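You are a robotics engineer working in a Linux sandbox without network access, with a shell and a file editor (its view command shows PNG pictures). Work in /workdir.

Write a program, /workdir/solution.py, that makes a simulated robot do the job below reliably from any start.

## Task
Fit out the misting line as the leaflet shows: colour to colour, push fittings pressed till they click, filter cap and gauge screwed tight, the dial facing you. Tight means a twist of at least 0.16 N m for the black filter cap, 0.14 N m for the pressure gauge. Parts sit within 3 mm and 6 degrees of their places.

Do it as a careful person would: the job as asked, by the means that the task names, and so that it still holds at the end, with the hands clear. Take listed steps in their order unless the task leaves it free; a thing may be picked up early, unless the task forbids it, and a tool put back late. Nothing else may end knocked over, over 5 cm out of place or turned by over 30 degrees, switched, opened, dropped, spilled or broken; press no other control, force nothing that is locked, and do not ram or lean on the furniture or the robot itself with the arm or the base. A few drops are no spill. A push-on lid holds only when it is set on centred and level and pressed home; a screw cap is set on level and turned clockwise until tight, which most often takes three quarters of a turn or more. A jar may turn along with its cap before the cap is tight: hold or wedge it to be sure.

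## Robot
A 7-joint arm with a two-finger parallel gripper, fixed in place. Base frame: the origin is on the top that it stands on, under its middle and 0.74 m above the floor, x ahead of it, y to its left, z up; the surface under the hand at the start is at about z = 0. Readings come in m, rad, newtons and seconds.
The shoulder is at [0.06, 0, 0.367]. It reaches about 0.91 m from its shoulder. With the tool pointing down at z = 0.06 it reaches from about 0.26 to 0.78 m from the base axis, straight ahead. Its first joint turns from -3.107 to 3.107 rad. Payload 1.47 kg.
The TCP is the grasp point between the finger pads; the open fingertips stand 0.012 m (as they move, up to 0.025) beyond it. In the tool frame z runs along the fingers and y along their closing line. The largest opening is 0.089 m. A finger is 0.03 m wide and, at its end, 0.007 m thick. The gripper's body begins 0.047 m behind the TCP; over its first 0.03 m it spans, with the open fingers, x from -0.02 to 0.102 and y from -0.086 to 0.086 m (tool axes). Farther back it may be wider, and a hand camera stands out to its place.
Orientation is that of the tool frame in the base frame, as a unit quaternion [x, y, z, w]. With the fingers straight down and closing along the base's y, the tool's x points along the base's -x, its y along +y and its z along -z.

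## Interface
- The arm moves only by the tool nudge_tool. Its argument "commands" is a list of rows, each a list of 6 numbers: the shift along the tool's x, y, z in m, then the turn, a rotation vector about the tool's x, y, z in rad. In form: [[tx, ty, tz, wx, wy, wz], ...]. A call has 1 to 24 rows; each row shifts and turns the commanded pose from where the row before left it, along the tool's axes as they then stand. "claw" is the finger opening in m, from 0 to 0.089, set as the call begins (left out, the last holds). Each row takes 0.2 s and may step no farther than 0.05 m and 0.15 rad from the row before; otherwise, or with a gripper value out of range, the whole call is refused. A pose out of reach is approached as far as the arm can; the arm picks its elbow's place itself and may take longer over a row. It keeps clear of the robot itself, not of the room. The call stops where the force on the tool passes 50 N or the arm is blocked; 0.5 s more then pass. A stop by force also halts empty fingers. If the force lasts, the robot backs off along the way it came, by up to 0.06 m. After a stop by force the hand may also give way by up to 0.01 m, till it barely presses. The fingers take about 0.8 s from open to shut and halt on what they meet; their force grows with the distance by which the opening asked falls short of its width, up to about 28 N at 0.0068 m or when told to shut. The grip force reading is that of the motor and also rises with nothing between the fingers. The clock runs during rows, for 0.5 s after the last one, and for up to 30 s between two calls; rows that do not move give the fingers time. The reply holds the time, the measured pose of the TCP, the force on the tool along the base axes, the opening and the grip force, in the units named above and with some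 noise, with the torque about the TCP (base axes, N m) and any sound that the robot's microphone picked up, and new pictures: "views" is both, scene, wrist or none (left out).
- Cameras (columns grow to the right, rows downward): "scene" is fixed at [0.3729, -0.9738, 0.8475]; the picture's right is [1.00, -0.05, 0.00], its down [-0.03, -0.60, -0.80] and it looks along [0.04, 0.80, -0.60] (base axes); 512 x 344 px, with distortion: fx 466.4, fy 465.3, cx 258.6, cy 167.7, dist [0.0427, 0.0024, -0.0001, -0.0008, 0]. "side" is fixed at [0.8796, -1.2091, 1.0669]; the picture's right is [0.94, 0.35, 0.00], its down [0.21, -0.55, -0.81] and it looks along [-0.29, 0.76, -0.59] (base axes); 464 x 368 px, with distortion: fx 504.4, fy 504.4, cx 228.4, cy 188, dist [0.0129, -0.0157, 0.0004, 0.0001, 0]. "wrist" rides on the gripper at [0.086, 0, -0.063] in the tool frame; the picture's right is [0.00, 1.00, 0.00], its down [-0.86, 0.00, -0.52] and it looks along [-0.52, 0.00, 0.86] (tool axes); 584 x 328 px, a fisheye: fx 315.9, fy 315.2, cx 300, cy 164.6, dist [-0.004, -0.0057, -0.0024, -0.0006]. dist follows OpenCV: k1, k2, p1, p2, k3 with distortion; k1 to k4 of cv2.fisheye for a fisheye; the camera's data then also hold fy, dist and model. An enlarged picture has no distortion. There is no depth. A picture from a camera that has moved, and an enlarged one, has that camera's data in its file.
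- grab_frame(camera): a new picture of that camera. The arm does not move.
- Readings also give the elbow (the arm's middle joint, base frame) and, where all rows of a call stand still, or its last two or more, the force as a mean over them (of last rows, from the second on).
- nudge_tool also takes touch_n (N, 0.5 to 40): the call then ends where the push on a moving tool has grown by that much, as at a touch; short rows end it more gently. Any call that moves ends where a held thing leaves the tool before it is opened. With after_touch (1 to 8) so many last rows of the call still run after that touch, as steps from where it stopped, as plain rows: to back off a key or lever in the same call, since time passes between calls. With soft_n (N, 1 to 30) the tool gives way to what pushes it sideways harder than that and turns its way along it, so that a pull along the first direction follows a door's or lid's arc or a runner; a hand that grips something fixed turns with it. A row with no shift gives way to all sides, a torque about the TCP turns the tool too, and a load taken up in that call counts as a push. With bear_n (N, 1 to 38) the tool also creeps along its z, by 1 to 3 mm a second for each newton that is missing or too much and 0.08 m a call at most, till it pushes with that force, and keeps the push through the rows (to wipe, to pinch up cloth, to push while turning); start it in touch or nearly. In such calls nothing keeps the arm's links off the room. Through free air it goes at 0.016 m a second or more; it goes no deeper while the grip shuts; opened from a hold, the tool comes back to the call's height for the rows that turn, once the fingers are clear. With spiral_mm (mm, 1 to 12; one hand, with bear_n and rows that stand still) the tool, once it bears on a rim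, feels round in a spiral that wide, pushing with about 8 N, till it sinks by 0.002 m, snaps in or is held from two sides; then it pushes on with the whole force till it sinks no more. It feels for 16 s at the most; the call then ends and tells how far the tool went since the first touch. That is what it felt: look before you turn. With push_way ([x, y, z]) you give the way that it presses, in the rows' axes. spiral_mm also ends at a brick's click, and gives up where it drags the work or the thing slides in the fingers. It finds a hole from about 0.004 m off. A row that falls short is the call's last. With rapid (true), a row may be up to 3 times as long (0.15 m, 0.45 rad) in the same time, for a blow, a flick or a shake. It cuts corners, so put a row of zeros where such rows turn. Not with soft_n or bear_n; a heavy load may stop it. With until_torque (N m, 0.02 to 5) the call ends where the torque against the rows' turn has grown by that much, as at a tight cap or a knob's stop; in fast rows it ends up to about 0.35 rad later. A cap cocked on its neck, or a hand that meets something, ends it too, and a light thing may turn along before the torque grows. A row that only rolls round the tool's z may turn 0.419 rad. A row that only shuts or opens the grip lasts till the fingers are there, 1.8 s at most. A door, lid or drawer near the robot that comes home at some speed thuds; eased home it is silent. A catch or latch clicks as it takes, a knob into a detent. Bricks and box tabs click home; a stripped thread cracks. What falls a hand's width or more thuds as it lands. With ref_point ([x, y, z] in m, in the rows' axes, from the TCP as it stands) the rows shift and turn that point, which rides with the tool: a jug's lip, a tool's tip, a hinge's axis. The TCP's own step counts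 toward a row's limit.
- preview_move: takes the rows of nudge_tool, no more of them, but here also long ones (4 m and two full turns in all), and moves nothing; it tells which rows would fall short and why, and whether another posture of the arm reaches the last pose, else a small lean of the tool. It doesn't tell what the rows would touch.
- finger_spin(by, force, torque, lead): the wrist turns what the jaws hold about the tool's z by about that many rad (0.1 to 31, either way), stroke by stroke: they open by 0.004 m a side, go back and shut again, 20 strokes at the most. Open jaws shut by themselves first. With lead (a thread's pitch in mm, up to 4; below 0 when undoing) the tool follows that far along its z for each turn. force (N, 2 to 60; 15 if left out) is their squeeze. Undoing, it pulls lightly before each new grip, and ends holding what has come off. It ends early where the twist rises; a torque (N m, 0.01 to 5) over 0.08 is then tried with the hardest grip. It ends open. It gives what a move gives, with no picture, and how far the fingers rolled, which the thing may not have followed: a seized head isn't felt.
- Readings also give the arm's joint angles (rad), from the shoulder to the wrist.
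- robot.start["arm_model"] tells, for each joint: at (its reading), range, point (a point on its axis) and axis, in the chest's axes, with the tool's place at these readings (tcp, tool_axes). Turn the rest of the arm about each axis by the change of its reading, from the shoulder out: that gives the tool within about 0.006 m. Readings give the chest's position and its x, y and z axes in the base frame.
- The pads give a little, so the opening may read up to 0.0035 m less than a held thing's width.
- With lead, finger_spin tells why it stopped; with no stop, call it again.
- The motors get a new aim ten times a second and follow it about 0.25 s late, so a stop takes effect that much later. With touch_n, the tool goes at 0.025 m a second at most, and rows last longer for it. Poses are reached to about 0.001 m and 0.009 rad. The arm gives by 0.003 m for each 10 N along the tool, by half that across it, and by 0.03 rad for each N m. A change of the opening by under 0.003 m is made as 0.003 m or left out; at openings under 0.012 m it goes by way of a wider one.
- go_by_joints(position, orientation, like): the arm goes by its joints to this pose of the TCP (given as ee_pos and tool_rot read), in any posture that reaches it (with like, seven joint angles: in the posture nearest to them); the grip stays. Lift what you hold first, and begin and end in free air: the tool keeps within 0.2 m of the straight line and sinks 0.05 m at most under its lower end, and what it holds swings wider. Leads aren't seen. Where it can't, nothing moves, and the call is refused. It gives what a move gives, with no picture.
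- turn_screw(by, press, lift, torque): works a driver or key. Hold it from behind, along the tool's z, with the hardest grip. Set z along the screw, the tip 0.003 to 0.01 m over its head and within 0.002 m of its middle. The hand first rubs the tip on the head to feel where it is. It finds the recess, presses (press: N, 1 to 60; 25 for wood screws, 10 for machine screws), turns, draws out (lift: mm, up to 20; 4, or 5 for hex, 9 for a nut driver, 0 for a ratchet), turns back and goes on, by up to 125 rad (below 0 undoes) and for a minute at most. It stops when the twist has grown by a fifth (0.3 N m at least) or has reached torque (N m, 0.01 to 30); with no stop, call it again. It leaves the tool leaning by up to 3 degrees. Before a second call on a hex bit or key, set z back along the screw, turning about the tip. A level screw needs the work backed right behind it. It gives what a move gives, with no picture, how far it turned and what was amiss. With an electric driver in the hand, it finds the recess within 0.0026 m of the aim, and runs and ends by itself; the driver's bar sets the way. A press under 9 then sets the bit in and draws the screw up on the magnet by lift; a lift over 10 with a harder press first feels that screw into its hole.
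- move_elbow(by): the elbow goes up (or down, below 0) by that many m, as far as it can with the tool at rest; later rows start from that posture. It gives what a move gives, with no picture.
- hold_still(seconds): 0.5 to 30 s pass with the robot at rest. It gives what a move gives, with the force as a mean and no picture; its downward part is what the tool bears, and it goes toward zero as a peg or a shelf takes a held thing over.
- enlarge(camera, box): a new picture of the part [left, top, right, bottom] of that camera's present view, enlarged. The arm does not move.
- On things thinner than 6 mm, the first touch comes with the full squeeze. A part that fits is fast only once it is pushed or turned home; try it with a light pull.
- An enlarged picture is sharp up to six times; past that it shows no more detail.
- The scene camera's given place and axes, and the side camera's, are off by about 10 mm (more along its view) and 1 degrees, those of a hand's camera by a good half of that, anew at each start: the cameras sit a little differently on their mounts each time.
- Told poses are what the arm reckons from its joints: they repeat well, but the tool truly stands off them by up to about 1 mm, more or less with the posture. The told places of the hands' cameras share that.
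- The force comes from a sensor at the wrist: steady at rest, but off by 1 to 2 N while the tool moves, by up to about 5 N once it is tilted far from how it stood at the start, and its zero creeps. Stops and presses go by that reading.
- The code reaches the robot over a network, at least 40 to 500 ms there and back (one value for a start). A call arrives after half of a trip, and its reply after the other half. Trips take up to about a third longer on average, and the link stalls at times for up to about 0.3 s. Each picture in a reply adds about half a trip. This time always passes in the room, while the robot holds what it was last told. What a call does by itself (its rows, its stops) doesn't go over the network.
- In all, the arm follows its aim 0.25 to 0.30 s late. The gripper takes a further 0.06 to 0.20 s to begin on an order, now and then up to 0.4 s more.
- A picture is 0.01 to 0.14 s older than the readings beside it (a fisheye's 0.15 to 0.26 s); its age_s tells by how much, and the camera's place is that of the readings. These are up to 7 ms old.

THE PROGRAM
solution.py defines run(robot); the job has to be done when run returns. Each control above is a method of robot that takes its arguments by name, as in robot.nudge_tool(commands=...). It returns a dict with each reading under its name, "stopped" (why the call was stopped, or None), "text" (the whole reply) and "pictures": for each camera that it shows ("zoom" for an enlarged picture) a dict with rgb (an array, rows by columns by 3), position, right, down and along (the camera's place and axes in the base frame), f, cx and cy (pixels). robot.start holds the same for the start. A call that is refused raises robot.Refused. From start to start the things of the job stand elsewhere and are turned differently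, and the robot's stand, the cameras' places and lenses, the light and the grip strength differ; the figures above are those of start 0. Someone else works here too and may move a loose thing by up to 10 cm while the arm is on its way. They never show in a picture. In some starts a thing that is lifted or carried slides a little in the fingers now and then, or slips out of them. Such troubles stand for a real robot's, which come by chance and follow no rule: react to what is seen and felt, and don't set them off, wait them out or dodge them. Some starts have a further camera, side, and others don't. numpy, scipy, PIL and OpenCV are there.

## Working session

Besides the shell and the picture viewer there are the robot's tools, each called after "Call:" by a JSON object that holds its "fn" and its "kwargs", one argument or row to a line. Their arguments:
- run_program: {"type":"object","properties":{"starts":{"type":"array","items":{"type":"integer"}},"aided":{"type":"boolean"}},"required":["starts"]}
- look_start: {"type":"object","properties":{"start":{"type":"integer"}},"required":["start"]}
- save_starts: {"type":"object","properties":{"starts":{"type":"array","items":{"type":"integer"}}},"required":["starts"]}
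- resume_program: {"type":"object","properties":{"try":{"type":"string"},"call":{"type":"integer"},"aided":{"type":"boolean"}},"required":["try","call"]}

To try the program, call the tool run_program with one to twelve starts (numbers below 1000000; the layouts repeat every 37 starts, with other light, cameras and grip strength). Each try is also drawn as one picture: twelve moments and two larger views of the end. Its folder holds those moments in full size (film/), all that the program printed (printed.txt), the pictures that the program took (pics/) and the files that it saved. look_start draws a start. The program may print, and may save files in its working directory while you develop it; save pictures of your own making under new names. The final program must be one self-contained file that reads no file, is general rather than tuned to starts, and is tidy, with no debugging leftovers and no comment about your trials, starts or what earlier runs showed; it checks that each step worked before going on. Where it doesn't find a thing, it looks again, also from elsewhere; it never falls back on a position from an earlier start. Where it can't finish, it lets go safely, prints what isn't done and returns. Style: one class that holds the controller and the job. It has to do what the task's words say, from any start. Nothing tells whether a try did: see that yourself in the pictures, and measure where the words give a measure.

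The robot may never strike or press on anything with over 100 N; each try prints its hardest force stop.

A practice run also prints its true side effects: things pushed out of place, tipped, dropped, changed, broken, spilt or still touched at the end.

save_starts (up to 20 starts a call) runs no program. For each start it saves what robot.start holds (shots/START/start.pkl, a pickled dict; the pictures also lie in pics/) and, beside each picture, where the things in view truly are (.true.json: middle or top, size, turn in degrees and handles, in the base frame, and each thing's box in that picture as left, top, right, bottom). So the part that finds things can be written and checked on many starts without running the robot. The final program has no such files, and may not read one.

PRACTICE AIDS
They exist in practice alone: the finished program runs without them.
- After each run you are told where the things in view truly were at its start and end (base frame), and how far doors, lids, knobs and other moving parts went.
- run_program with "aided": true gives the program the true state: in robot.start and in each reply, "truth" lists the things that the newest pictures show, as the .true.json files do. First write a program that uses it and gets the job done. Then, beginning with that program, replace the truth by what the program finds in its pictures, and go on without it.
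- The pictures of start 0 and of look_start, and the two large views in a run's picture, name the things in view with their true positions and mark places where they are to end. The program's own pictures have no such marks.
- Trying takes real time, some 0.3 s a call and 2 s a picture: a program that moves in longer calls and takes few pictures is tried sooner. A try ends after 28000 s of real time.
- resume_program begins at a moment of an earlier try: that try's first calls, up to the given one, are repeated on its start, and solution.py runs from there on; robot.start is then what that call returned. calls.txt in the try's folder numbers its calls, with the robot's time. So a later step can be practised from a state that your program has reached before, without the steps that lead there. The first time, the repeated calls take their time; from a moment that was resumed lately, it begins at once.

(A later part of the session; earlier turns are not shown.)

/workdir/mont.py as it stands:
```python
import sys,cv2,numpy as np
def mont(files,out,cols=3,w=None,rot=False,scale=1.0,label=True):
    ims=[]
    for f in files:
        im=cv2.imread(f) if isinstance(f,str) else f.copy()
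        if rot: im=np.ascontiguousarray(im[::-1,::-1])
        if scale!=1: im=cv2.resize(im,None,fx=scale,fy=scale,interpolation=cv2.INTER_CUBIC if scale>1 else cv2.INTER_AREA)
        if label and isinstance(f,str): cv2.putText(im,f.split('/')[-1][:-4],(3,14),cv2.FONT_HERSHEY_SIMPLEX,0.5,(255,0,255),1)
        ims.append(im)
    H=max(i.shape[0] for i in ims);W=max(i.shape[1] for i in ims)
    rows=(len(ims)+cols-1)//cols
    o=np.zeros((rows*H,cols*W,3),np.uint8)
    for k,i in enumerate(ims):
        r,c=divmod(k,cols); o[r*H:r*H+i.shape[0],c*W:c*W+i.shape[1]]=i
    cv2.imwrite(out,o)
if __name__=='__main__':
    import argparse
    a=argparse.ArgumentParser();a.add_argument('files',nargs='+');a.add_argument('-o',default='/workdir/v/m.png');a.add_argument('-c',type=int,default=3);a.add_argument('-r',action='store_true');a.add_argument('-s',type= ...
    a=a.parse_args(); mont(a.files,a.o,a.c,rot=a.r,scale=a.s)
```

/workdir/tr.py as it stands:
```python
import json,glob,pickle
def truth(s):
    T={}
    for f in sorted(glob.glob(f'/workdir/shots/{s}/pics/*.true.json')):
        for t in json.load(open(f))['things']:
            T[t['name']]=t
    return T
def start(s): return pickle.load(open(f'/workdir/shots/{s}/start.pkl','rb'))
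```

View /workdir/v/a.png

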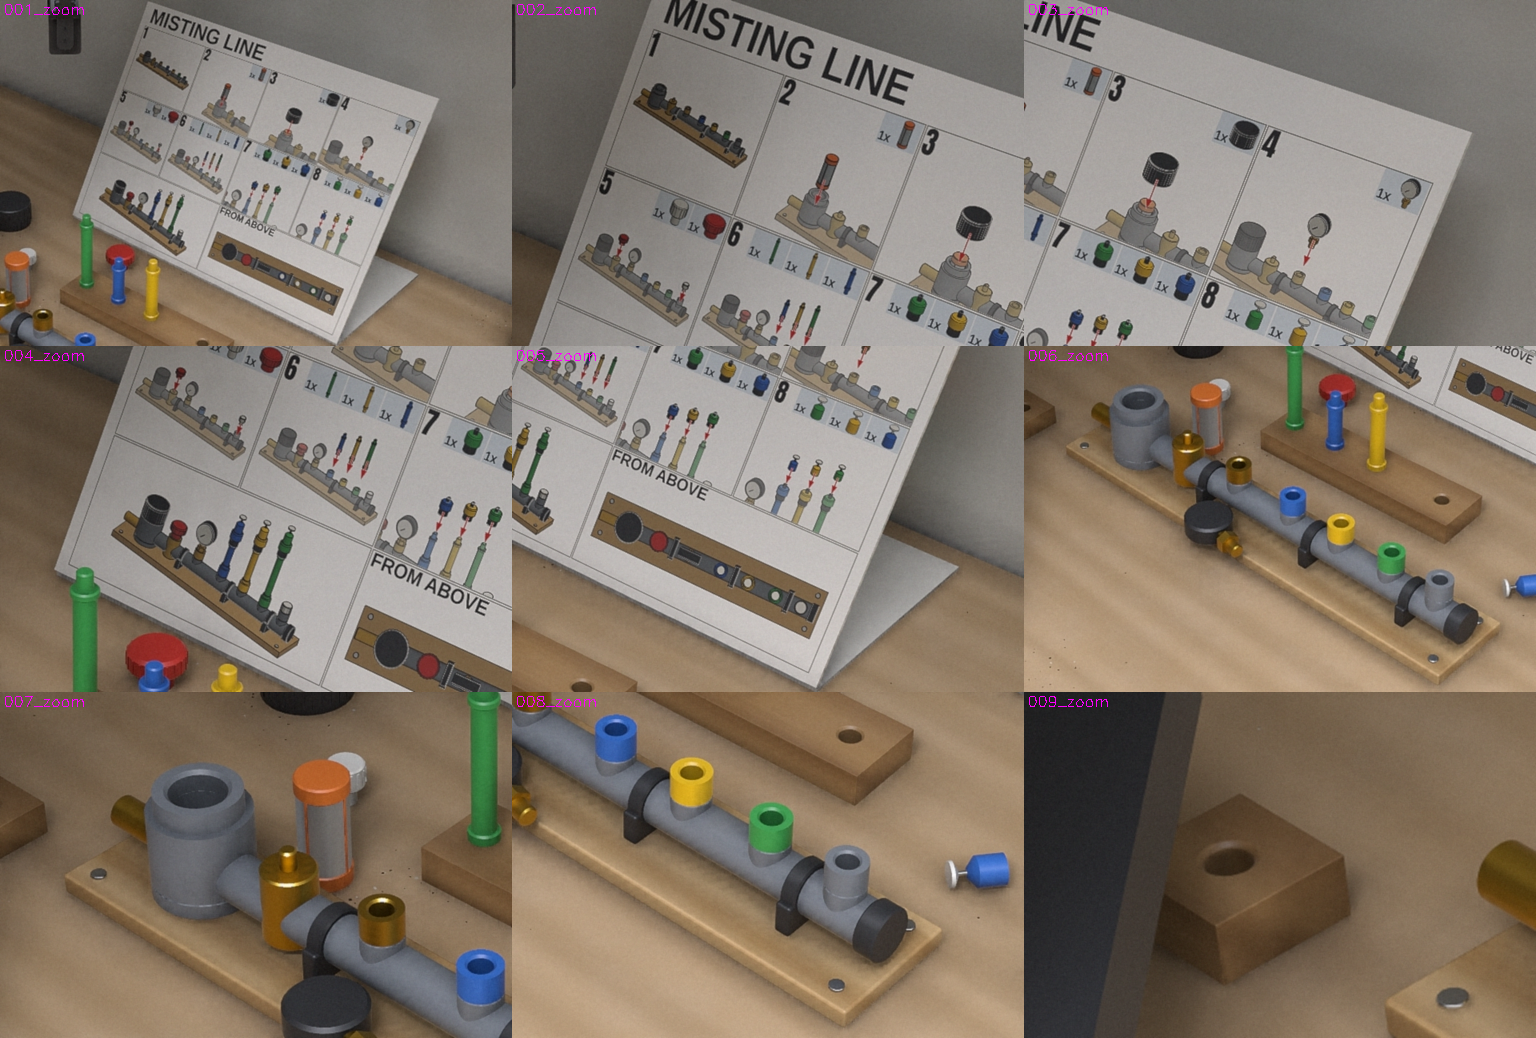

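View /workdir/v/b.png

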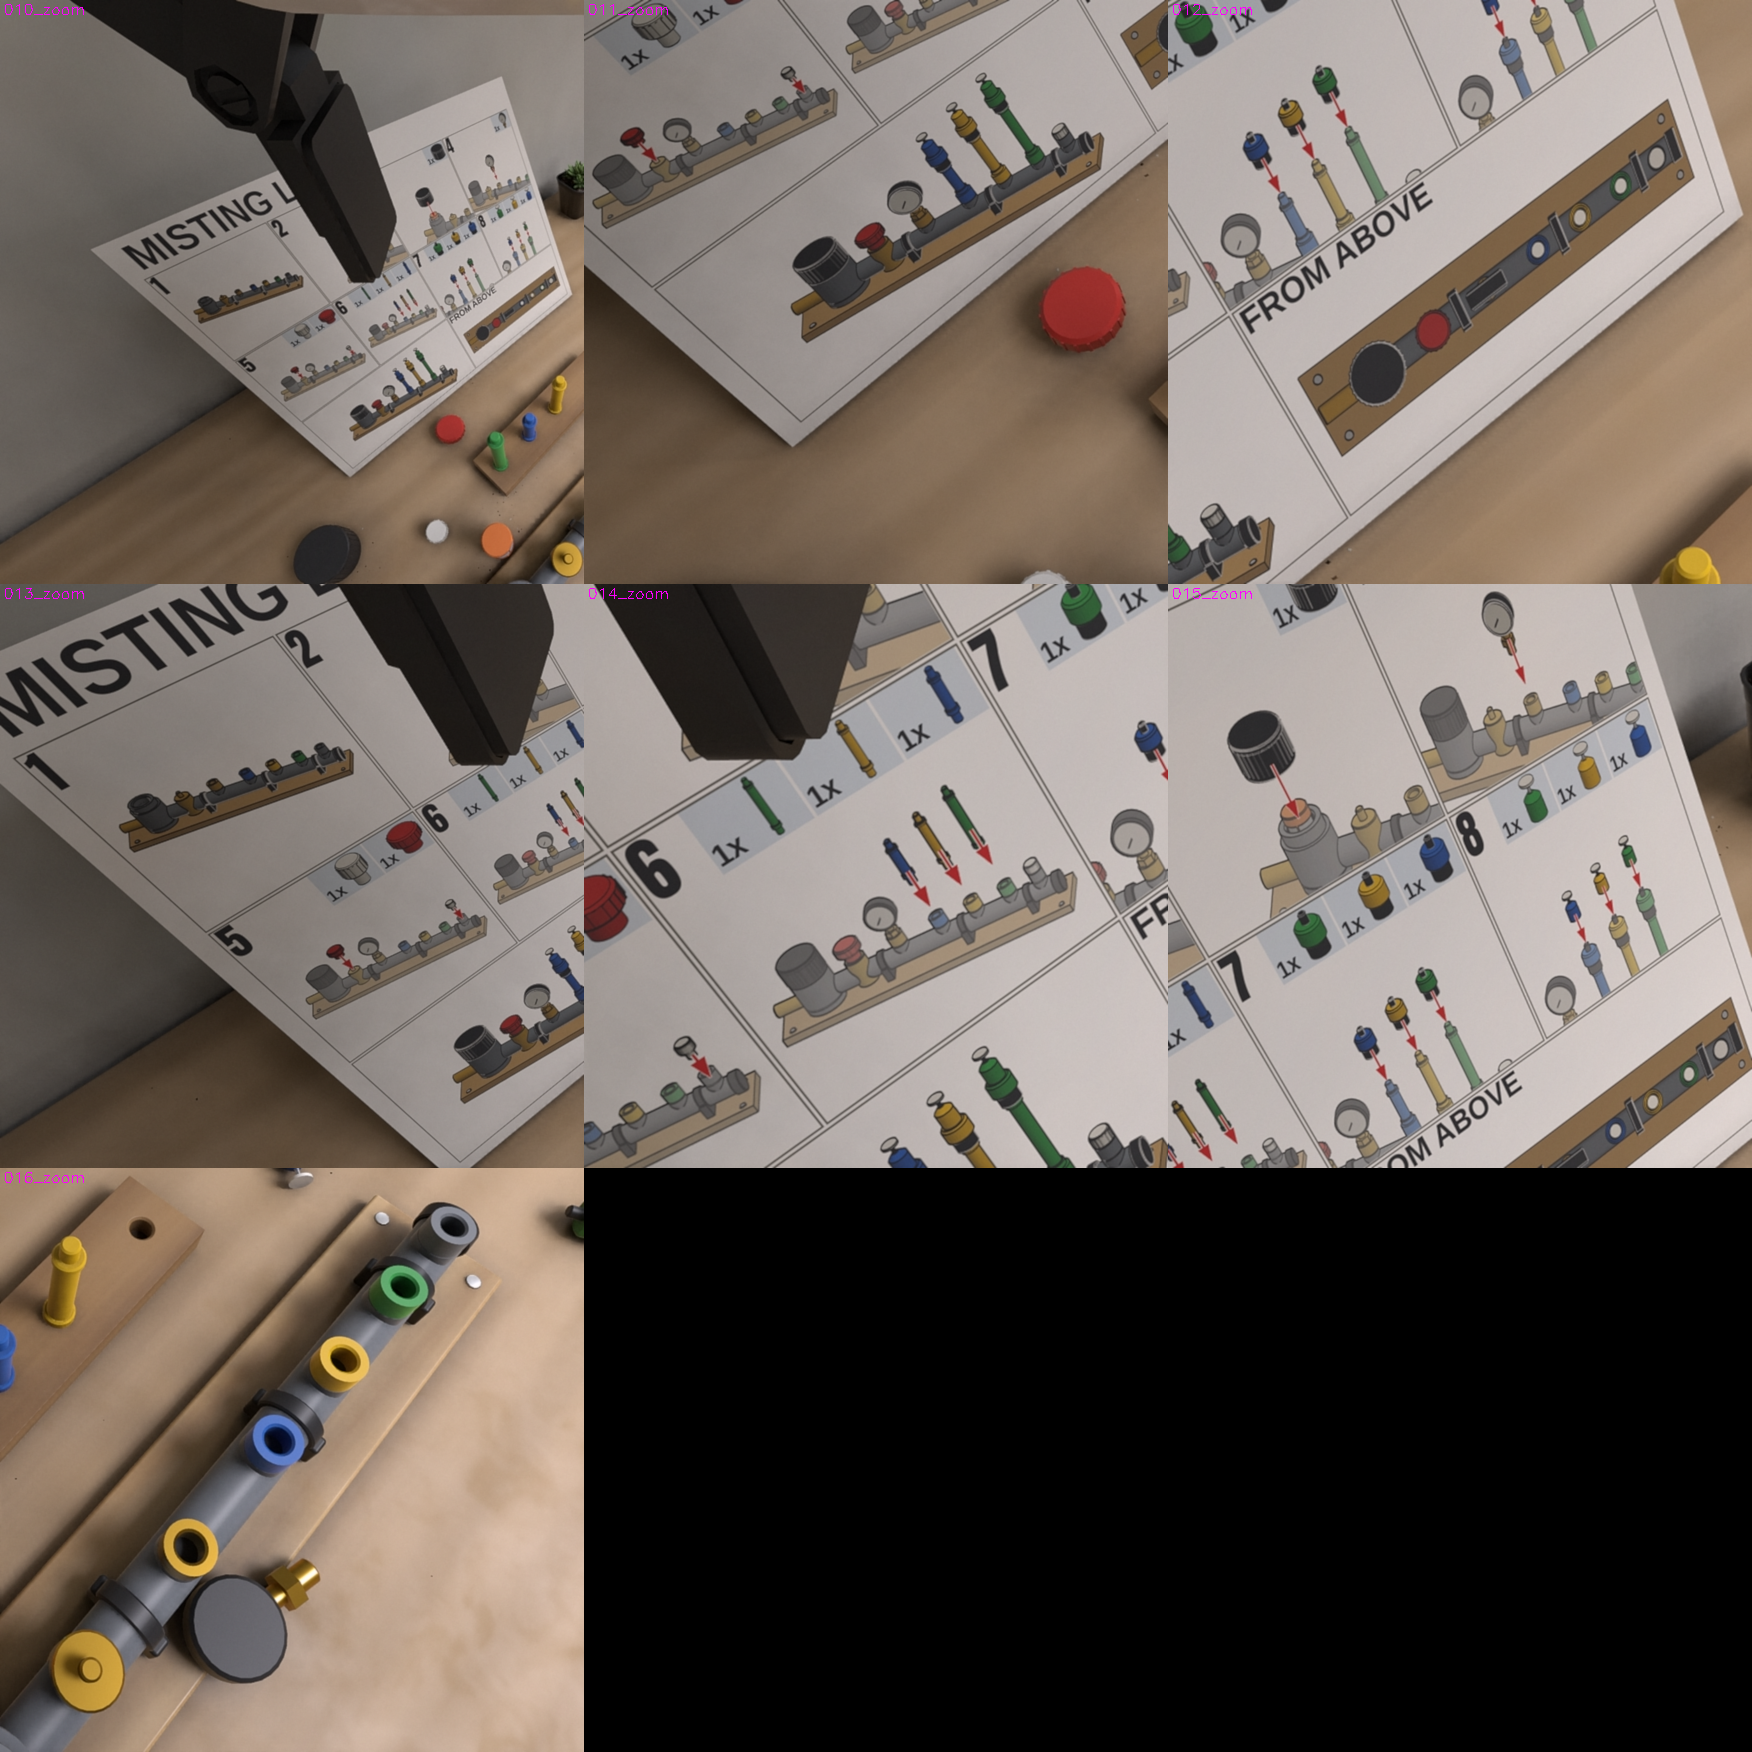

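```bash
cd /workdir; python3 -c "
from tr import *
import numpy as np
for s in range(39):
    d=start(s);T=truth(s)
    w=d['pictures']['wrist']
    L=T.get('misting leaflet')
    print(s,d['ee_pos'],np.round(d['tool_rot'],2),d['opening'],'leaf',L and (L['centre'][:2],L['yaw']),'n',len(T), 'wf',w['f'],w['rgb'].shape[:2],d['pictures']['scene']['rgb'].shape[:2],np.round(d['pictures']['scene']['position'],2),'side' in d['pictures'])
print()
for s in range(37):
    T=truth(s)
    odd=[(n,t['centre'],t['tilt']) for n,t in T.items() if (t['tilt'] not in (0,90,91)) or (t['foot_top_z'][0]>0.002 and 'riser' not in n)]
    miss=[n for n in ['filter screen','black filter cap','pressure gauge','red tap knob','white bung']+[c+' '+k for c in ['blue','green','yellow'] for k in ['riser','check valve','mist nozzle']] if n not in T]
    r=[np.hypot(*t['centre'][:2]) for n,t in T.items() if 'leaf' not in n and 'pot' not in n and 'holder' not in n]
    print(s,odd,miss,round(min(r),3),round(max(r),3), [(n,t['tilt']) for n,t in T.items() if ('valve' in n or 'nozzle' in n or 'gauge' in n) != (t['tilt']>45)])
print(set(str(t['size'])+n for s in range(37) for n,t in truth(s).items()))
"
```

```text
0 [0.3825, 0.1328, 0.3771] [0. 1. 0. 0.] 0.0889 leaf ([0.612, 0.272], -45.0) n 16 wf 315.9 (328, 584) (344, 512) [ 0.37 -0.97  0.85] True
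1 [0.4239, 0.0264, 0.3082] [-0.  1. -0. -0.] 0.0888 leaf ([0.582, 0.298], -45.0) n 16 wf 315.9 (328, 584) (344, 512) [ 0.52 -0.83  0.85] True
2 [0.4622, 0.0197, 0.2858] [0. 1. 0. 0.] 0.0888 leaf ([0.582, -0.15], -90.0) n 16 wf 315.9 (328, 584) (344, 512) [-0.38 -0.95  0.96] True
3 [0.4496, -0.1111, 0.2875] [-0.  1. -0.  0.] 0.0889 leaf ([0.632, -0.15], -90.0) n 16 wf 315.9 (328, 584) (344, 512) [-0.1  -0.59  0.81] True
4 [0.2386, -0.2745, 0.3668] [ 0.  1. -0.  0.] 0.0887 leaf None n 14 wf 315.9 (328, 584) (344, 512) [ 0.37 -0.88  0.7 ] True
5 [0.4966, -0.1938, 0.2924] [-0.  1.  0. -0.] 0.0888 leaf ([0.582, -0.15], -90.0) n 16 wf 315.9 (328, 584) (344, 512) [-0.26 -0.79  0.65] True
6 [0.4524, -0.0985, 0.3424] [0. 1. 0. 0.] 0.0887 leaf ([0.62, 0.198], -45.0) n 16 wf 315.9 (328, 584) (344, 512) [0.07 0.6  0.81] True
7 [0.4553, -0.0864, 0.3194] [0. 1. 0. 0.] 0.0888 leaf None n 15 wf 315.9 (328, 584) (344, 512) [ 0.78 -0.6   0.67] True
8 [0.3822, -0.1822, 0.2707] [0. 1. 0. 0.] 0.0887 leaf None n 15 wf 315.9 (328, 584) (344, 512) [ 0.58 -0.54  0.78] True
9 [0.4948, -0.2, 0.2748] [0. 1. 0. 0.] 0.0889 leaf None n 14 wf 315.9 (328, 584) (344, 512) [-0.21  0.46  0.79] True
10 [0.2082, 0.3619, 0.3443] [0. 1. 0. 0.] 0.0888 leaf ([0.541, 0.357], -45.0) n 16 wf 315.9 (328, 584) (344, 512) [ 0.54 -0.55  0.74] True
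11 [0.3736, -0.2018, 0.3175] [0. 1. 0. 0.] 0.0888 leaf None n 15 wf 315.9 (328, 584) (344, 512) [ 0.9 -1.3  1.2] True
12 [0.3578, 0.2997, 0.297] [ 0.  1.  0. -0.] 0.0888 leaf ([0.588, 0.305], -45.0) n 16 wf 315.9 (328, 584) (344, 512) [ 0.57 -0.54  0.94] True
13 [0.3913, -0.014, 0.3518] [0. 1. 0. 0.] 0.0889 leaf ([0.679, 0.189], -46.0) n 16 wf 315.9 (328, 584) (344, 512) [ 0.64 -0.7   0.75] True
14 [0.4913, 0.0297, 0.3327] [0. 1. 0. 0.] 0.0887 leaf ([0.588, 0.305], -45.0) n 16 wf 315.9 (328, 584) (344, 512) [-0.32  0.47  0.67] True
15 [0.4565, -0.0749, 0.3152] [ 0.  1.  0. -0.] 0.0888 leaf ([0.6, -0.077], -96.0) n 16 wf 315.9 (328, 584) (344, 512) [-0.28 -0.94  1.11] True
16 [0.4486, 0.1725, 0.3573] [-0.  1.  0.  0.] 0.0888 leaf ([0.624, 0.444], -89.0) n 16 wf 315.9 (328, 584) (344, 512) [-0.02  1.    0.8 ] True
17 [0.2837, 0.3183, 0.3249] [-0.  1.  0.  0.] 0.0889 leaf ([0.563, 0.259], -45.0) n 16 wf 315.9 (328, 584) (344, 512) [ 0.69 -0.6   0.67] True
18 [0.3109, -0.4086, 0.3677] [-0.  1.  0.  0.] 0.0888 leaf ([0.632, -0.3], -90.0) n 16 wf 315.9 (328, 584) (344, 512) [-0.13 -0.73  0.86] True
19 [0.4623, -0.0102, 0.2818] [0. 1. 0. 0.] 0.0888 leaf ([0.659, 0.164], -45.0) n 16 wf 315.9 (328, 584) (344, 512) [ 0.66 -0.71  0.73] True
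20 [0.4625, -0.2046, 0.3508] [0. 1. 0. 0.] 0.0889 leaf ([0.623, -0.169], -91.0) n 16 wf 315.9 (328, 584) (344, 512) [-0.26 -0.97  1.15] True
21 [0.3304, 0.3648, 0.307] [0. 1. 0. 0.] 0.0888 leaf ([0.584, 0.213], -43.0) n 16 wf 315.9 (328, 584) (344, 512) [ 0.36 -0.62  0.88] True
22 [0.4569, 0.0749, 0.2865] [0. 1. 0. 0.] 0.0889 leaf ([0.609, 0.258], -48.0) n 16 wf 315.9 (328, 584) (344, 512) [ 0.63 -1.1   1.36] True
23 [0.3761, 0.1104, 0.3737] [0. 1. 0. 0.] 0.0887 leaf ([0.553, 0.341], -45.0) n 16 wf 315.9 (328, 584) (344, 512) [-0.25  0.42  0.72] True
24 [0.4619, 0.0342, 0.285] [0. 1. 0. 0.] 0.0888 leaf ([0.588, 0.235], -45.0) n 16 wf 315.9 (328, 584) (344, 512) [ 0.45 -0.78  1.16] True
25 [0.3378, 0.3974, 0.3687] [-0.  1. -0.  0.] 0.0887 leaf ([0.561, 0.298], -42.0) n 15 wf 315.9 (328, 584) (344, 512) [ 0.54 -0.72  0.69] True
26 [0.4624, 0.0235, 0.2987] [ 0.  1. -0.  0.] 0.0889 leaf ([0.524, 0.288], -41.0) n 16 wf 315.9 (328, 584) (344, 512) [ 0.48 -0.8   0.69] True
27 [0.4909, 0.2105, 0.277] [0. 1. 0. 0.] 0.0888 leaf None n 16 wf 315.9 (328, 584) (344, 512) [0.62 0.71 0.85] True
28 [0.4035, -0.3234, 0.306] [0. 1. 0. 0.] 0.0887 leaf ([0.531, -0.183], -90.0) n 16 wf 315.9 (328, 584) (344, 512) [ 0.04 -0.91  0.64] True
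29 [0.4185, -0.1763, 0.337] [-0.  1. -0.  0.] 0.0889 leaf None n 14 wf 315.9 (328, 584) (344, 512) [ 0.35 -0.77  0.63] True
30 [0.3917, 0.0087, 0.363] [0. 1. 0. 0.] 0.0889 leaf ([0.514, 0.293], -43.0) n 16 wf 315.9 (328, 584) (344, 512) [ 0.38 -0.51  0.88] True
31 [0.1623, 0.3865, 0.2856] [ 0.  1. -0. -0.] 0.0888 leaf ([0.381, 0.604], -1.0) n 16 wf 315.9 (328, 584) (344, 512) [1.04 0.06 0.75] True
32 [0.4688, -0.1824, 0.2741] [-0.  1.  0.  0.] 0.089 leaf ([0.628, -0.216], -90.0) n 16 wf 315.9 (328, 584) (344, 512) [-0.05 -0.69  0.87] True
33 [0.4466, 0.2928, 0.3487] [0. 1. 0. 0.] 0.0888 leaf ([0.641, 0.174], -46.0) n 16 wf 315.9 (328, 584) (344, 512) [ 0.57 -0.74  1.22] True
34 [0.4468, 0.2262, 0.2879] [-0.  1. -0.  0.] 0.0889 leaf None n 16 wf 315.9 (328, 584) (344, 512) [0.53 1.06 0.99] True
35 [0.2747, -0.2955, 0.3652] [-0.  1.  0.  0.] 0.0888 leaf ([0.582, -0.2], -90.0) n 16 wf 315.9 (328, 584) (344, 512) [-0.06 -0.95  0.62] True
36 [0.388, -0.162, 0.3775] [0. 1. 0. 0.] 0.0888 leaf None n 14 wf 315.9 (328, 584) (344, 512) [ 0.67 -0.98  0.95] True
37 [0.3723, -0.1879, 0.375] [0. 1. 0. 0.] 0.0889 leaf None n 14 wf 315.9 (328, 584) (344, 512) [ 0.59 -0.94  0.86] True
38 [0.3996, 0.0098, 0.3776] [0. 1. 0. 0.] 0.0887 leaf ([0.582, 0.298], -45.0) n 16 wf 315.9 (328, 584) (344, 512) [ 0.76 -0.78  0.79] True

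0 [('pressure gauge', [0.331, 0.011, 0.021], 90)] [] 0.331 0.71 []
1 [('green mist nozzle', [0.507, -0.051, 0.009], 92)] [] 0.222 0.566 []
2 [] [] 0.213 0.68 []
3 [] [] 0.242 0.699 []
4 [] [] 0.283 0.764 []
5 [] [] 0.223 0.669 []
6 [] [] 0.323 0.69 []
7 [('pressure gauge', [0.231, 0.089, 0.017], 105)] [] 0.248 0.66 []
8 [('pressure gauge', [0.315, 0.019, 0.021], 90)] [] 0.316 0.694 []
9 [('pressure gauge', [0.287, 0.195, 0.014], 78)] [] 0.235 0.622 []
10 [] [] 0.208 0.619 []
11 [('pressure gauge', [0.551, -0.158, 0.021], 90)] [] 0.275 0.779 []
12 [('pressure gauge', [0.334, 0.015, 0.022], 91)] [] 0.298 0.77 []
13 [] [] 0.311 0.819 []
14 [('red tap knob', [0.389, 0.092, 0.013], 2)] [] 0.317 0.723 []
15 [] [] 0.206 0.612 []
16 [] [] 0.242 0.796 []
17 [] [] 0.182 0.648 []
18 [] [] 0.305 0.792 []
19 [('pressure gauge', [0.508, -0.127, 0.022], 91)] [] 0.27 0.729 []
20 [('pressure gauge', [0.341, -0.233, 0.014], 77)] [] 0.299 0.71 []
21 [('pressure gauge', [0.426, -0.166, 0.021], 90)] [] 0.27 0.716 []
22 [] [] 0.249 0.645 []
23 [('pressure gauge', [0.294, 0.059, 0.022], 91)] [] 0.3 0.655 []
24 [] [] 0.262 0.691 []
25 [] [] 0.277 0.719 []
26 [] [] 0.326 0.753 []
27 [] [] 0.238 0.732 []
28 [] [] 0.225 0.642 []
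29 [] [] 0.27 0.646 []
30 [] [] 0.317 0.673 []
31 [] [] 0.354 0.758 []
32 [] [] 0.211 0.675 []
33 [] [] 0.298 0.705 []
34 [('pressure gauge', [0.308, 0.122, 0.018], 105)] [] 0.203 0.76 []
35 [('pressure gauge', [0.304, -0.37, 0.014], 78)] [] 0.195 0.691 []
36 [] [] 0.31 0.806 []
{'[0.044, 0.02, 0.07]pressure gauge', '[0.018, 0.018, 0.031]blue mist nozzle', '[0.044, 0.044, 0.02]bung holder', '[0.42, 0.193, 0.265]misting leaflet', '[0.018, 0.018, 0.094]yellow riser', '[0.22, 0.056, 0.022]riser holder', '[0.056, 0.056, 0.032]black filter cap', '[0.026, 0.026, 0.037]yellow check valve', '[0.03, 0.03, 0.066]filter screen', '[0.018, 0.018, 0.031]green mist nozzle', '[0.026, 0.026, 0.037]green check valve', '[0.069, 0.069, 0.101]potted green houseleek', '[0.018, 0.018, 0.031]yellow mist nozzle', '[0.036, 0.036, 0.025]red tap knob', '[0.026, 0.026, 0.037]blue check valve', '[0.022, 0.022, 0.026]white bung', '[0.018, 0.018, 0.074]blue riser', '[0.018, 0.018, 0.114]green riser'}
```

```bash
cd /workdir; python3 -c "
from mont import *
ims=[]
for s in [13,15,16,17,18,19,20,21,27,31,34,35]:
    im=cv2.imread(f'shots/{s}/pics/000_scene.png'); cv2.putText(im,str(s),(3,20),0,0.7,(255,0,255),2); ims.append(im)
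mont(ims,'v/a.png',3)"
```

```text
(no output)
```

View /workdir/v/a.png

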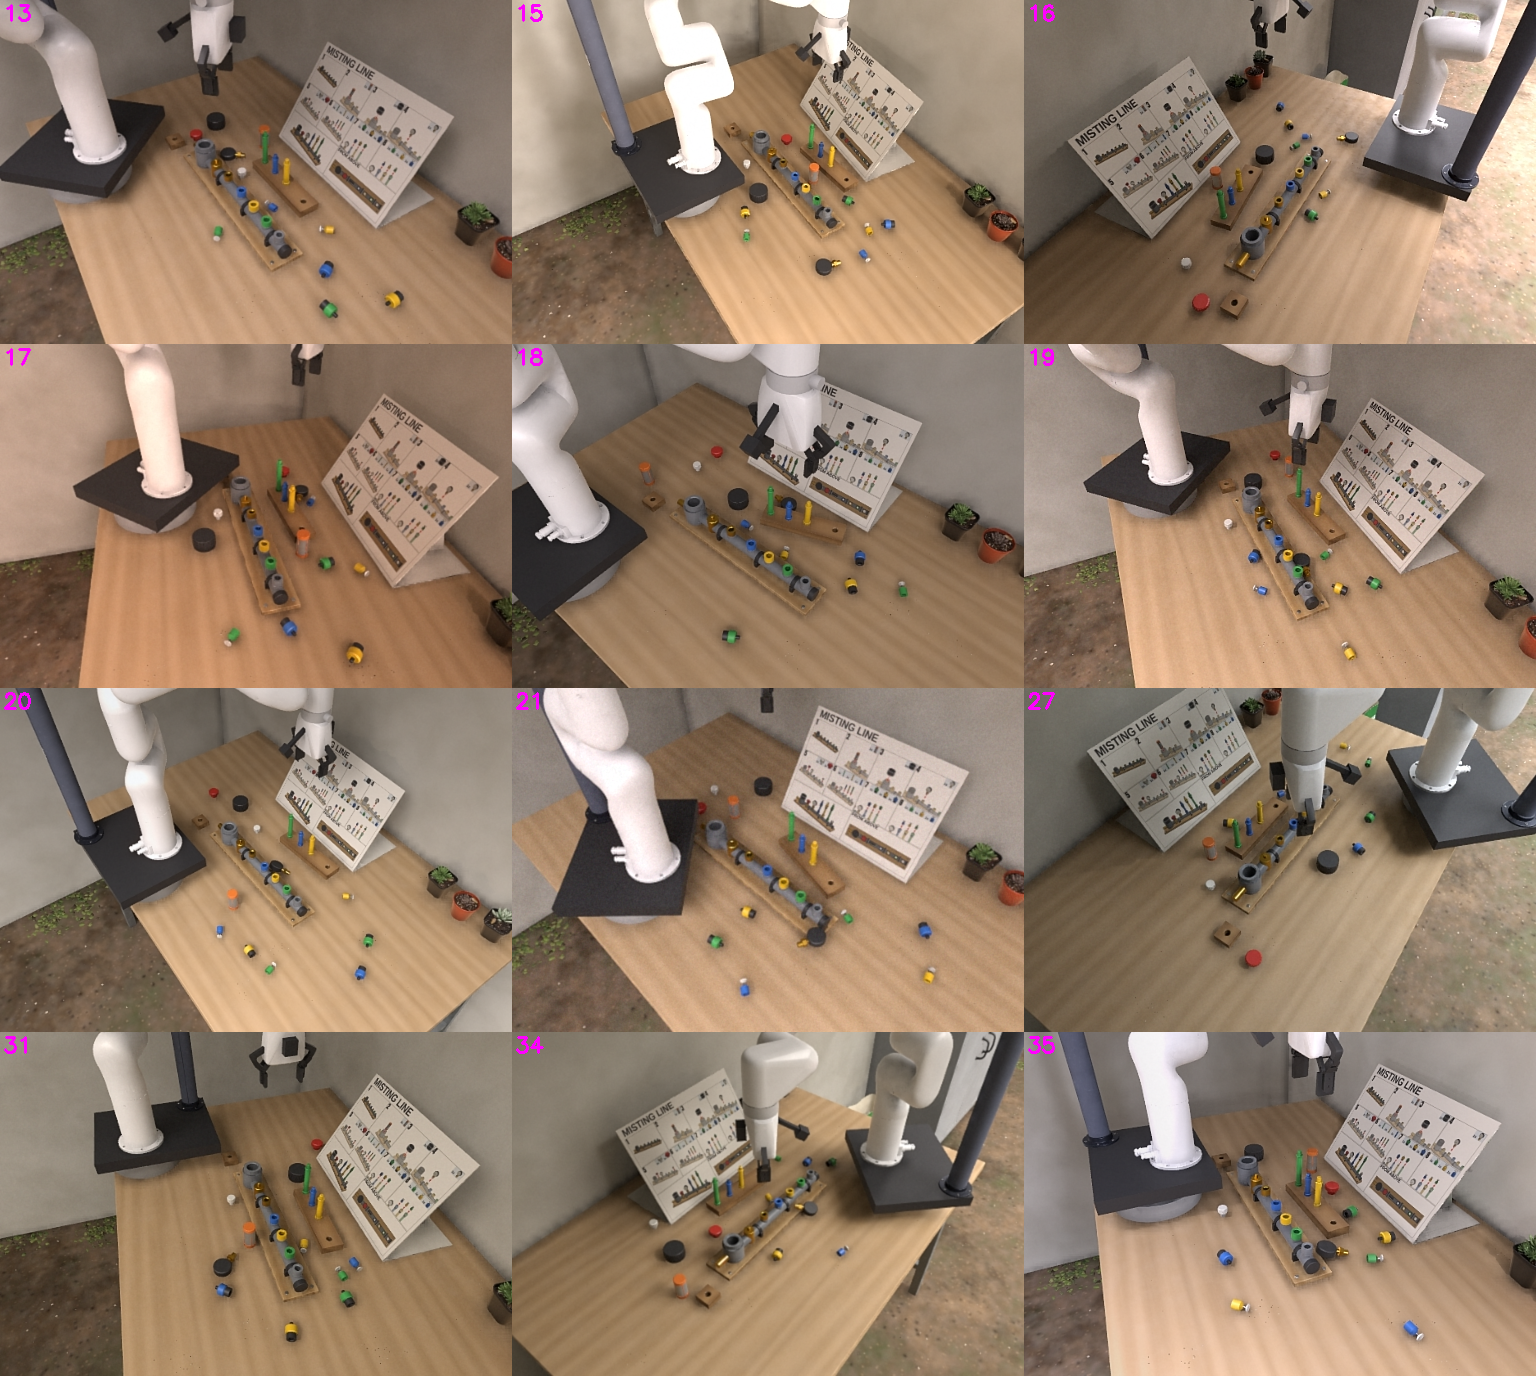

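```bash
cd /workdir; cat > k0.py <<'E'
from tr import *
import numpy as np
from scipy.spatial.transform import Rotation as Ro
np.set_printoptions(precision=4,suppress=True)
for s in [0,5,10]:
    d=start(s); m=d['arm_model']
    P=np.array(m['point']);A=np.array(m['axis']);tcp=np.array(m['tcp']);R=np.array(m['tool_axes']).T
    for j in range(7):
        Q=Ro.from_rotvec(-A[j]/np.linalg.norm(A[j])*m['at'][j]).as_matrix()
        o=P[j].copy()
        P[j+1:]=(P[j+1:]-o)@Q.T+o;A[j+1:]=A[j+1:]@Q.T;tcp=Q@(tcp-o)+o;R=Q@R
    print(np.hstack([P,A]));print(tcp);print(R); print(m['range'])
E
python3 k0.py
```

```text
[[ 0.06    0.      0.      0.      0.      1.    ]
 [ 0.06    0.      0.      0.0001  1.      0.    ]
 [ 0.06   -0.      0.2931 -0.     -0.      1.    ]
 [ 0.1125 -0.      0.293  -0.      1.      0.0001]
 [ 0.035  -0.0001  0.6355 -0.0001 -0.0001  1.    ]
 [ 0.035  -0.0001  0.6355  0.      1.      0.0001]
 [-0.041  -0.      0.7325 -0.0001 -0.0001  1.    ]]
[-0.0409 -0.0001  0.8823]
[[-1.      0.0001 -0.0001]
 [-0.0001 -1.     -0.0001]
 [-0.0001 -0.0001  1.    ]]
[[-3.05433, 3.05433], [-2.02458, 2.05949], [-3.05433, 3.05433], [-0.05236, 3.15905], [-3.05433, 3.05433], [-1.65806, 3.10669], [-3.05433, 3.05433]]
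[[ 0.06    0.      0.      0.      0.      1.    ]
 [ 0.06    0.      0.     -0.      1.      0.    ]
 [ 0.06    0.      0.293  -0.      0.      1.    ]
 [ 0.1125 -0.      0.293  -0.      1.     -0.    ]
 [ 0.035  -0.      0.6355  0.      0.0001  1.    ]
 [ 0.035  -0.      0.6355 -0.      1.     -0.    ]
 [-0.041   0.      0.7325  0.      0.0001  1.    ]]
[-0.0409  0.0001  0.8823]
[[-1.      0.      0.    ]
 [-0.     -1.      0.0001]
 [ 0.      0.0001  1.    ]]
[[-3.05433, 3.05433], [-2.02458, 2.05949], [-3.05433, 3.05433], [-0.05236, 3.15905], [-3.05433, 3.05433], [-1.65806, 3.10669], [-3.05433, 3.05433]]
[[ 0.06    0.      0.      0.      0.      1.    ]
 [ 0.06    0.      0.      0.0001  1.      0.    ]
 [ 0.06   -0.      0.293  -0.     -0.      1.    ]
 [ 0.1126  0.      0.293  -0.      1.      0.0001]
 [ 0.0351 -0.      0.6354  0.     -0.0001  1.    ]
 [ 0.0351 -0.      0.6354  0.      1.      0.0001]
 [-0.0409 -0.      0.7324  0.0001 -0.0001  1.    ]]
[-0.041  -0.      0.8822]
[[-1.     -0.0001  0.0001]
 [ 0.0001 -1.     -0.0001]
 [ 0.0001 -0.0001  1.    ]]
[[-3.05433, 3.05433], [-2.02458, 2.05949], [-3.05433, 3.05433], [-0.05236, 3.15905], [-3.05433, 3.05433], [-1.65806, 3.10669], [-3.05433, 3.05433]]
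```

```bash
cd /workdir; cat > dev.py <<'E'
import numpy as np, cv2, json, pickle
from scipy.spatial.transform import Rotation as Ro
np.set_printoptions(precision=4,suppress=True,linewidth=160)
Z=np.array([0,0,1.])
def unit(v): v=np.asarray(v,float); return v/np.linalg.norm(v)
def rv(v): return Ro.from_rotvec(v).as_matrix()
def loadcam(f):
    c=json.load(open(f+'.json')); c={k:(np.array(v) if isinstance(v,list) else v) for k,v in c.items()}
    c['rgb']=cv2.imread(f+'.png')[:,:,::-1]; return c
def camR(c): return np.array([c['right'],c['down'],c['along']]).T
def proj(c,X):
    X=np.atleast_2d(X); p=(X-c['position'])@camR(c); x=p[:,:2]/p[:,2:]
    if c.get('model')=='fisheye':
        r=np.linalg.norm(x,axis=1,keepdims=True)+1e-12;t=np.arctan(r);k=c['dist'];x=x/r*t*(1+k[0]*t**2+k[1]*t**4+k[2]*t**6+k[3]*t**8)
    elif c.get('model')=='radial':
        r2=(x**2).sum(1,keepdims=True);k=c['dist'];x=x*(1+k[0]*r2+k[1]*r2**2)
    return x*[c['f'],c.get('fy',c['f'])]+[c['cx'],c['cy']]
def ray(c,uv):
    uv=np.atleast_2d(np.asarray(uv,float));x=(uv-[c['cx'],c['cy']])/[c['f'],c.get('fy',c['f'])]
    if c.get('model')=='fisheye':
        r=np.linalg.norm(x,axis=1,keepdims=True)+1e-12;t=r.copy();k=c['dist']
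        for _ in range(6): t=r/(1+k[0]*t**2+k[1]*t**4+k[2]*t**6+k[3]*t**8)
        x=x/r*np.tan(t)
    elif c.get('model')=='radial':
        x0=x.copy();k=c['dist']
        for _ in range(6): r2=(x**2).sum(1,keepdims=True);x=x0/(1+k[0]*r2+k[1]*r2**2)
    d=np.c_[x,np.ones(len(x))]@camR(c).T
    return d/np.linalg.norm(d,axis=1,keepdims=True)
def onz(c,uv,z):
    d=ray(c,uv);return c['position']+d*((z-c['position'][2])/d[:,2:])
def tri(obs):
    A=np.zeros((3,3));b=np.zeros(3)
    for c,uv in obs:
        d=ray(c,uv)[0];M=np.eye(3)-np.outer(d,d);A+=M;b+=M@c['position']
    return np.linalg.solve(A,b)
def down(yaw):
    "tool down, camera side (tool x) toward yaw"
    x=np.array([np.cos(yaw),np.sin(yaw),0]);z=-Z;return np.array([x,np.cross(z,x),z]).T
def frame(z,xhint):
    z=unit(z);x=unit(xhint-z*(z@xhint));return np.array([x,np.cross(z,x),z]).T
class B:
    def __init__(s,robot):
        s.r=robot; s.last=robot.start; s.upd(robot.start)
    def upd(s,r):
        if 'ee_pos' in r:
            s.last=r; s.p=np.array(r['ee_pos']); s.R=Ro.from_quat(r['tool_rot']).as_matrix()
        return r
    def show(s,tag=''):
        r=s.last; print(tag,'t',r['clock'],'p',r['ee_pos'],'F',r['wrist_force'],'T',r['ft_torque'],'op',r['opening'],'g',r['gripper_force'],'stop',r['stopped'],{k:v for k,v in r.items() if k not in('stopped','text','clock','ee_pos','tool_rot','wrist_force','ft_torque','opening','gripper_force','joint angles','elbow',"joints allow a turn about the tool's z of",'chest position','chest axes','truth','pictures','arm_model')})
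    def rows(s,p,R,step=0.04,turn=0.14,n=None):
        w=Ro.from_matrix(s.R.T@R).as_rotvec();d=np.asarray(p)-s.p
        n=n or int(max(1,np.ceil(np.linalg.norm(d)/step),np.ceil(np.linalg.norm(w)/turn)))
        return [list((s.R@rv(w*i/n)).T@d/n)+list(w/n) for i in range(n)]
    def go(s,p,R=None,step=0.04,still=0,**k):
        R=s.R if R is None else R
        rows=s.rows(p,R,step)+[[0]*6]*still
        for i in range(0,len(rows),24):
            r=s.upd(s.r.nudge_tool(commands=[[float(v) for v in x] for x in rows[i:i+24]],**k))
            if r['stopped']: break
        return r
    def grip(s,w,**k): return s.upd(s.r.nudge_tool(commands=[[0]*6],claw=w,**k))
    def joints(s,p,R,like=None):
        k={} if like is None else dict(like=[float(v) for v in like])
        return s.upd(s.r.go_by_joints(position=[float(v) for v in p],orientation=[float(v) for v in Ro.from_matrix(R).as_quat()],**k))
    def wcam(s):
        c=dict(s.r.start['pictures']['wrist']) if 'wrist' in s.r.start.get('pictures',{}) else dict(f=315.9,fy=315.2,cx=300,cy=164.6,dist=[-0.004,-0.0057,-0.0024,-0.0006],model='fisheye')
        c['position']=s.p+s.R@[0.0852,0,-0.063];c['right']=s.R@[0,1,0];c['down']=s.R@[-.8556,0,-.5177];c['along']=s.R@[-.5177,0,.8556];return c
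    def zoom(s,X,half,cam='wrist'):
        c=s.wcam() if cam=='wrist' else s.cams[cam]
        u=proj(c,X)[0];h=half*c['f']/np.linalg.norm(X-c['position'])
        W,H=(584,328) if cam=='wrist' else c['rgb'].shape[1::-1]
        box=[max(0,u[0]-h),max(0,u[1]-h),min(W,u[0]+h),min(H,u[1]+h)]
        return s.r.enlarge(camera=cam,box=[int(round(v)) for v in box])['pictures']['zoom']
    def viewpose(s,X,dist,az,tilt,off=0.15):
        "camera at dist from X, standing toward azimuth az, tilt from the vertical; X is off rad above the picture's middle"
        e=np.array([np.cos(az)*np.sin(tilt),np.sin(az)*np.sin(tilt),np.cos(tilt)])
        R=down(az)@rv([0,-(tilt+off-0.544),0])
        return X+dist*e-R@[0.0852,0,-0.063],R
E
python3 -c "
from dev import *
a=loadcam('runs/006_start0/pics/016_zoom');b=loadcam('runs/006_start0/pics/006_zoom')
for n,u,v in [('bung',(453,1226-1168),(1440-1024,580-346)),('green',(404,1286-1168),(1391-1024,552-346)),('yel',(345,1358-1168),(1341-1024,521-346)),('blue',(278,1440-1168),(1293-1024,494-346)),('gauge',(190,1546-1168),(1239-1024,463-346)),('tap',(91,1669-1168),(1188-1024,435-346))]:
    print(n,tri([(a,(583-u[0],583-u[1])),(b,v)]))
print(onz(b,(1139-1024,398-346),0.085))
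R=down(np.pi)@rv([0,0.3,0]);print(R)
"
```

```text
bung [ 0.5259 -0.1229  0.0583]
green [ 0.4902 -0.0867  0.0576]
yel [ 0.4514 -0.0464  0.0579]
blue [ 0.4122 -0.0061  0.0558]
gauge [0.366  0.0415 0.0547]
tap [0.3195 0.0885 0.0531]
[[0.2866 0.1043 0.085 ]]
[[-0.9553  0.     -0.2955]
 [ 0.      1.      0.    ]
 [ 0.2955  0.     -0.9553]]
```

```bash
cd /workdir; cat > solution.py <<'E'
import sys; sys.path.insert(0,'/workdir')
from dev import *
import os,time
def run(robot):
    print(os.getcwd())
    b=B(robot); b.cams=robot.start['pictures']
    P=dict(bowl=[0.275,0.135,0.06],tap=[0.3195,0.0885,0.05],gauge=[0.366,0.0415,0.05],blue=[0.412,-0.006,0.05],yel=[0.451,-0.046,0.05],green=[0.49,-0.087,0.05],bung=[0.526,-0.123,0.05])
    P={k:np.array(v) for k,v in P.items()}
    t=time.time()
    def view(X,d,az,tilt,targets,half=0.04):
        p,R=b.viewpose(np.array(X),d,np.radians(az),tilt)
        if abs(p-b.p).max()>0.15 : b.go([b.p[0],b.p[1],max(b.p[2],0.27)])
        b.go([p[0],p[1],max(p[2],b.p[2])],R)
        b.go(p,R,still=2,views='wrist'); b.show(); print(p, b.last['joint angles'],b.last["joints allow a turn about the tool's z of"],time.time()-t)
        for T in targets: b.zoom(np.array(T),half)
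    view(P['tap'],0.26,-135,0.1,[P['bowl'],P['tap'],P['gauge'],P['blue']])
    view(P['green'],0.26,-135,0.1,[P['blue'],P['yel'],P['green'],P['bung']])
    view(P['green'],0.24,-135,0.9,[P['blue'],P['yel'],P['green'],P['bung']])
    view(P['tap'],0.26,-100,0.9,[P['bowl'],P['tap'],P['gauge'],P['blue'],[0.331,0.011,0.021]])
    view([0.625,-0.143,0.013],0.2,-110,0.1,[[0.625,-0.143,0.013],[0.591,-0.06,0.009]],0.025)
    view([0.625,-0.143,0.013],0.2,-170,0.8,[[0.625,-0.143,0.013],[0.591,-0.06,0.009]],0.025)
    view([0.429, -0.239, 0.013],0.2,-60,0.9,[[0.429, -0.239, 0.013]],0.025)
    for c in ['scene','side']:
        b.zoom(b.p+[0,0,0.06],0.16,c)
E
```

```text
(no output)
```

Call:
{"fn": "run_program", "kwargs": {
  "starts": [0]
}}

```text
start 0: the program crashed; ended at 25 s after 40 calls; force stops 0; side effects: none; picture: runs/007_start0/film.png
truly, at the start (base frame, m): filter screen middle [0.322, 0.163, 0.033], turned -127.0 degrees; black filter cap middle [0.311, 0.347, 0.016], turned 86.0 degrees; pressure gauge middle [0.331, 0.011, 0.021], turned -148.0 degrees; red tap knob middle [0.452, 0.231, 0.013], turned -164.0 degrees; white bung middle [0.333, 0.232, 0.013], turned 130.0 degrees; blue riser middle [0.443, 0.13, 0.046], turned -43.0 degrees; yellow riser middle [0.48, 0.096, 0.056], turned -43.0 degrees; green riser middle [0.407, 0.164, 0.066], turned -43.0 degrees; blue check valve middle [0.429, -0.239, 0.013], turned 124.0 degrees; yellow check valve middle [0.625, -0.143, 0.013], turned -10.0 degrees; green check valve middle [0.545, -0.236, 0.013], turned -113.0 degrees; blue mist nozzle middle [0.591, -0.06, 0.009], turned -174.0 degrees; yellow mist nozzle middle [0.71, 0.003, 0.009], turned 9.0 degrees; green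 mist nozzle middle [0.661, -0.053, 0.009], turned 119.0 degrees; riser holder middle [0.473, 0.103, 0.011], turned -43.0 degrees; misting leaflet middle [0.612, 0.272, 0.133], turned -45.0 degrees
truly, at the end (base frame, m): filter screen middle [0.322, 0.163, 0.033], turned -127.0 degrees; black filter cap middle [0.311, 0.347, 0.016], turned 86.0 degrees; pressure gauge middle [0.331, 0.011, 0.021], turned -148.0 degrees; red tap knob middle [0.452, 0.231, 0.013], turned -164.0 degrees; white bung middle [0.333, 0.232, 0.013], turned 130.0 degrees; blue riser middle [0.443, 0.13, 0.046], turned -43.0 degrees; yellow riser middle [0.48, 0.096, 0.056], turned -43.0 degrees; green riser middle [0.407, 0.164, 0.066], turned -43.0 degrees; blue check valve middle [0.429, -0.239, 0.013], turned 124.0 degrees; yellow check valve middle [0.625, -0.143, 0.013], turned -10.0 degrees; green check valve middle [0.545, -0.236, 0.013], turned -113.0 degrees; blue mist nozzle middle [0.591, -0.06, 0.009], turned -174.0 degrees; yellow mist nozzle middle [0.71, 0.003, 0.009], turned 9.0 degrees; green mist nozzle middle [0.661, -0.053, 0.009], turned 119.0 degrees; riser holder middle [0.473, 0.103, 0.011], turned -43.0 degrees; potted green houseleek middle [0.925, 0.034, 0.05], turned -50.0 degrees
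end (1 is at the shoulder); short by 0.02 m and 0.122 rad)'}
[ 0.4314 -0.1456  0.1854] [2.15, -1.824, -0.974, 1.922, -1.597, 2.471, -3.063] [6.109, 0.0] 11.468359470367432
 t 14.8 p [0.4894, -0.053, 0.2672] F [0.1, -0.1, 0.0] T [0.02, 0.02, -0.01] op 0.0889 g 0.0 stop None {'out of reach, approached as far as the arm can': 'row 1 (row 1: joint 7 at its end (1 is at the shoulder); short by 0.025 m and 0.122 rad)'}
[ 0.3024 -0.0086  0.1978] [2.147, -1.89, -0.918, 1.977, -1.6, 2.51, -3.061] [6.109, 0.0] 15.75668716430664
 t 18.2 p [0.4891, -0.0524, 0.2694] F [0.0, 0.2, -0.2] T [-0.02, -0.01, -0.01] op 0.0889 g 0.2 stop None {'out of reach, approached as far as the arm can': 'row 1 (row 1: joint 7 at its end (1 is at the shoulder); short by 0.036 m and 0.07 rad)'}
[ 0.6398 -0.1023  0.127 ] [2.133, -1.862, -0.937, 1.972, -1.574, 2.487, -3.058] [6.109, 0.0] 20.544322967529297
 t 22.5 p [0.5868, -0.1502, 0.1279] F [0.2, -0.3, 0.3] T [0.06, 0.04, 0.01] op 0.0889 g 0.1 stop None {'mean force': [0.55, -0.36, 0.02]}
[ 0.5853 -0.15    0.1281] [1.496, -1.658, -1.639, 2.124, -1.81, 1.169, -2.806] [5.934, -0.175] 24.118345260620117
 t 24.8 p [0.5749, -0.1628, 0.128] F [0.2, -0.2, 0.2] T [0.04, 0.03, 0.01] op 0.0889 g 0.0 stop None {'out of reach, approached as far as the arm can': 'row 1 (row 1: joint 7 at its end (1 is at the shoulder); short by 0.013 m and 0.14 rad)'}
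[ 0.4548 -0.2837  0.1235] [1.45, -1.567, -1.686, 2.112, -1.653, 1.054, -3.058] [6.109, 0.0] 26.763514757156372
Traceback (most recent call last):
  File "solution.py", line 22, in run
    view([0.429, -0.239, 0.013],0.2,-60,0.9,[[0.429, -0.239, 0.013]],0.025)
    ~~~~^^^^^^^^^^^^^^^^^^^^^^^^^^^^^^^^^^^^^^^^^^^^^^^^^^^^^^^^^^^^^^^^^^^
  File "solution.py", line 15, in view
    for T in targets: b.zoom(np.array(T),half)
                      ~~~~~~^^^^^^^^^^^^^^^^^^
  File "/workdir/dev.py", line 73, in zoom
    return s.r.enlarge(camera=cam,box=[int(round(v)) for v in box])['pictures']['zoom']
           ~~~~~~~~~~~^^^^^^^^^^^^^^^^^^^^^^^^^^^^^^^^^^^^^^^^^^^^^
Refused: -189 is not a number from 0 to 328
```

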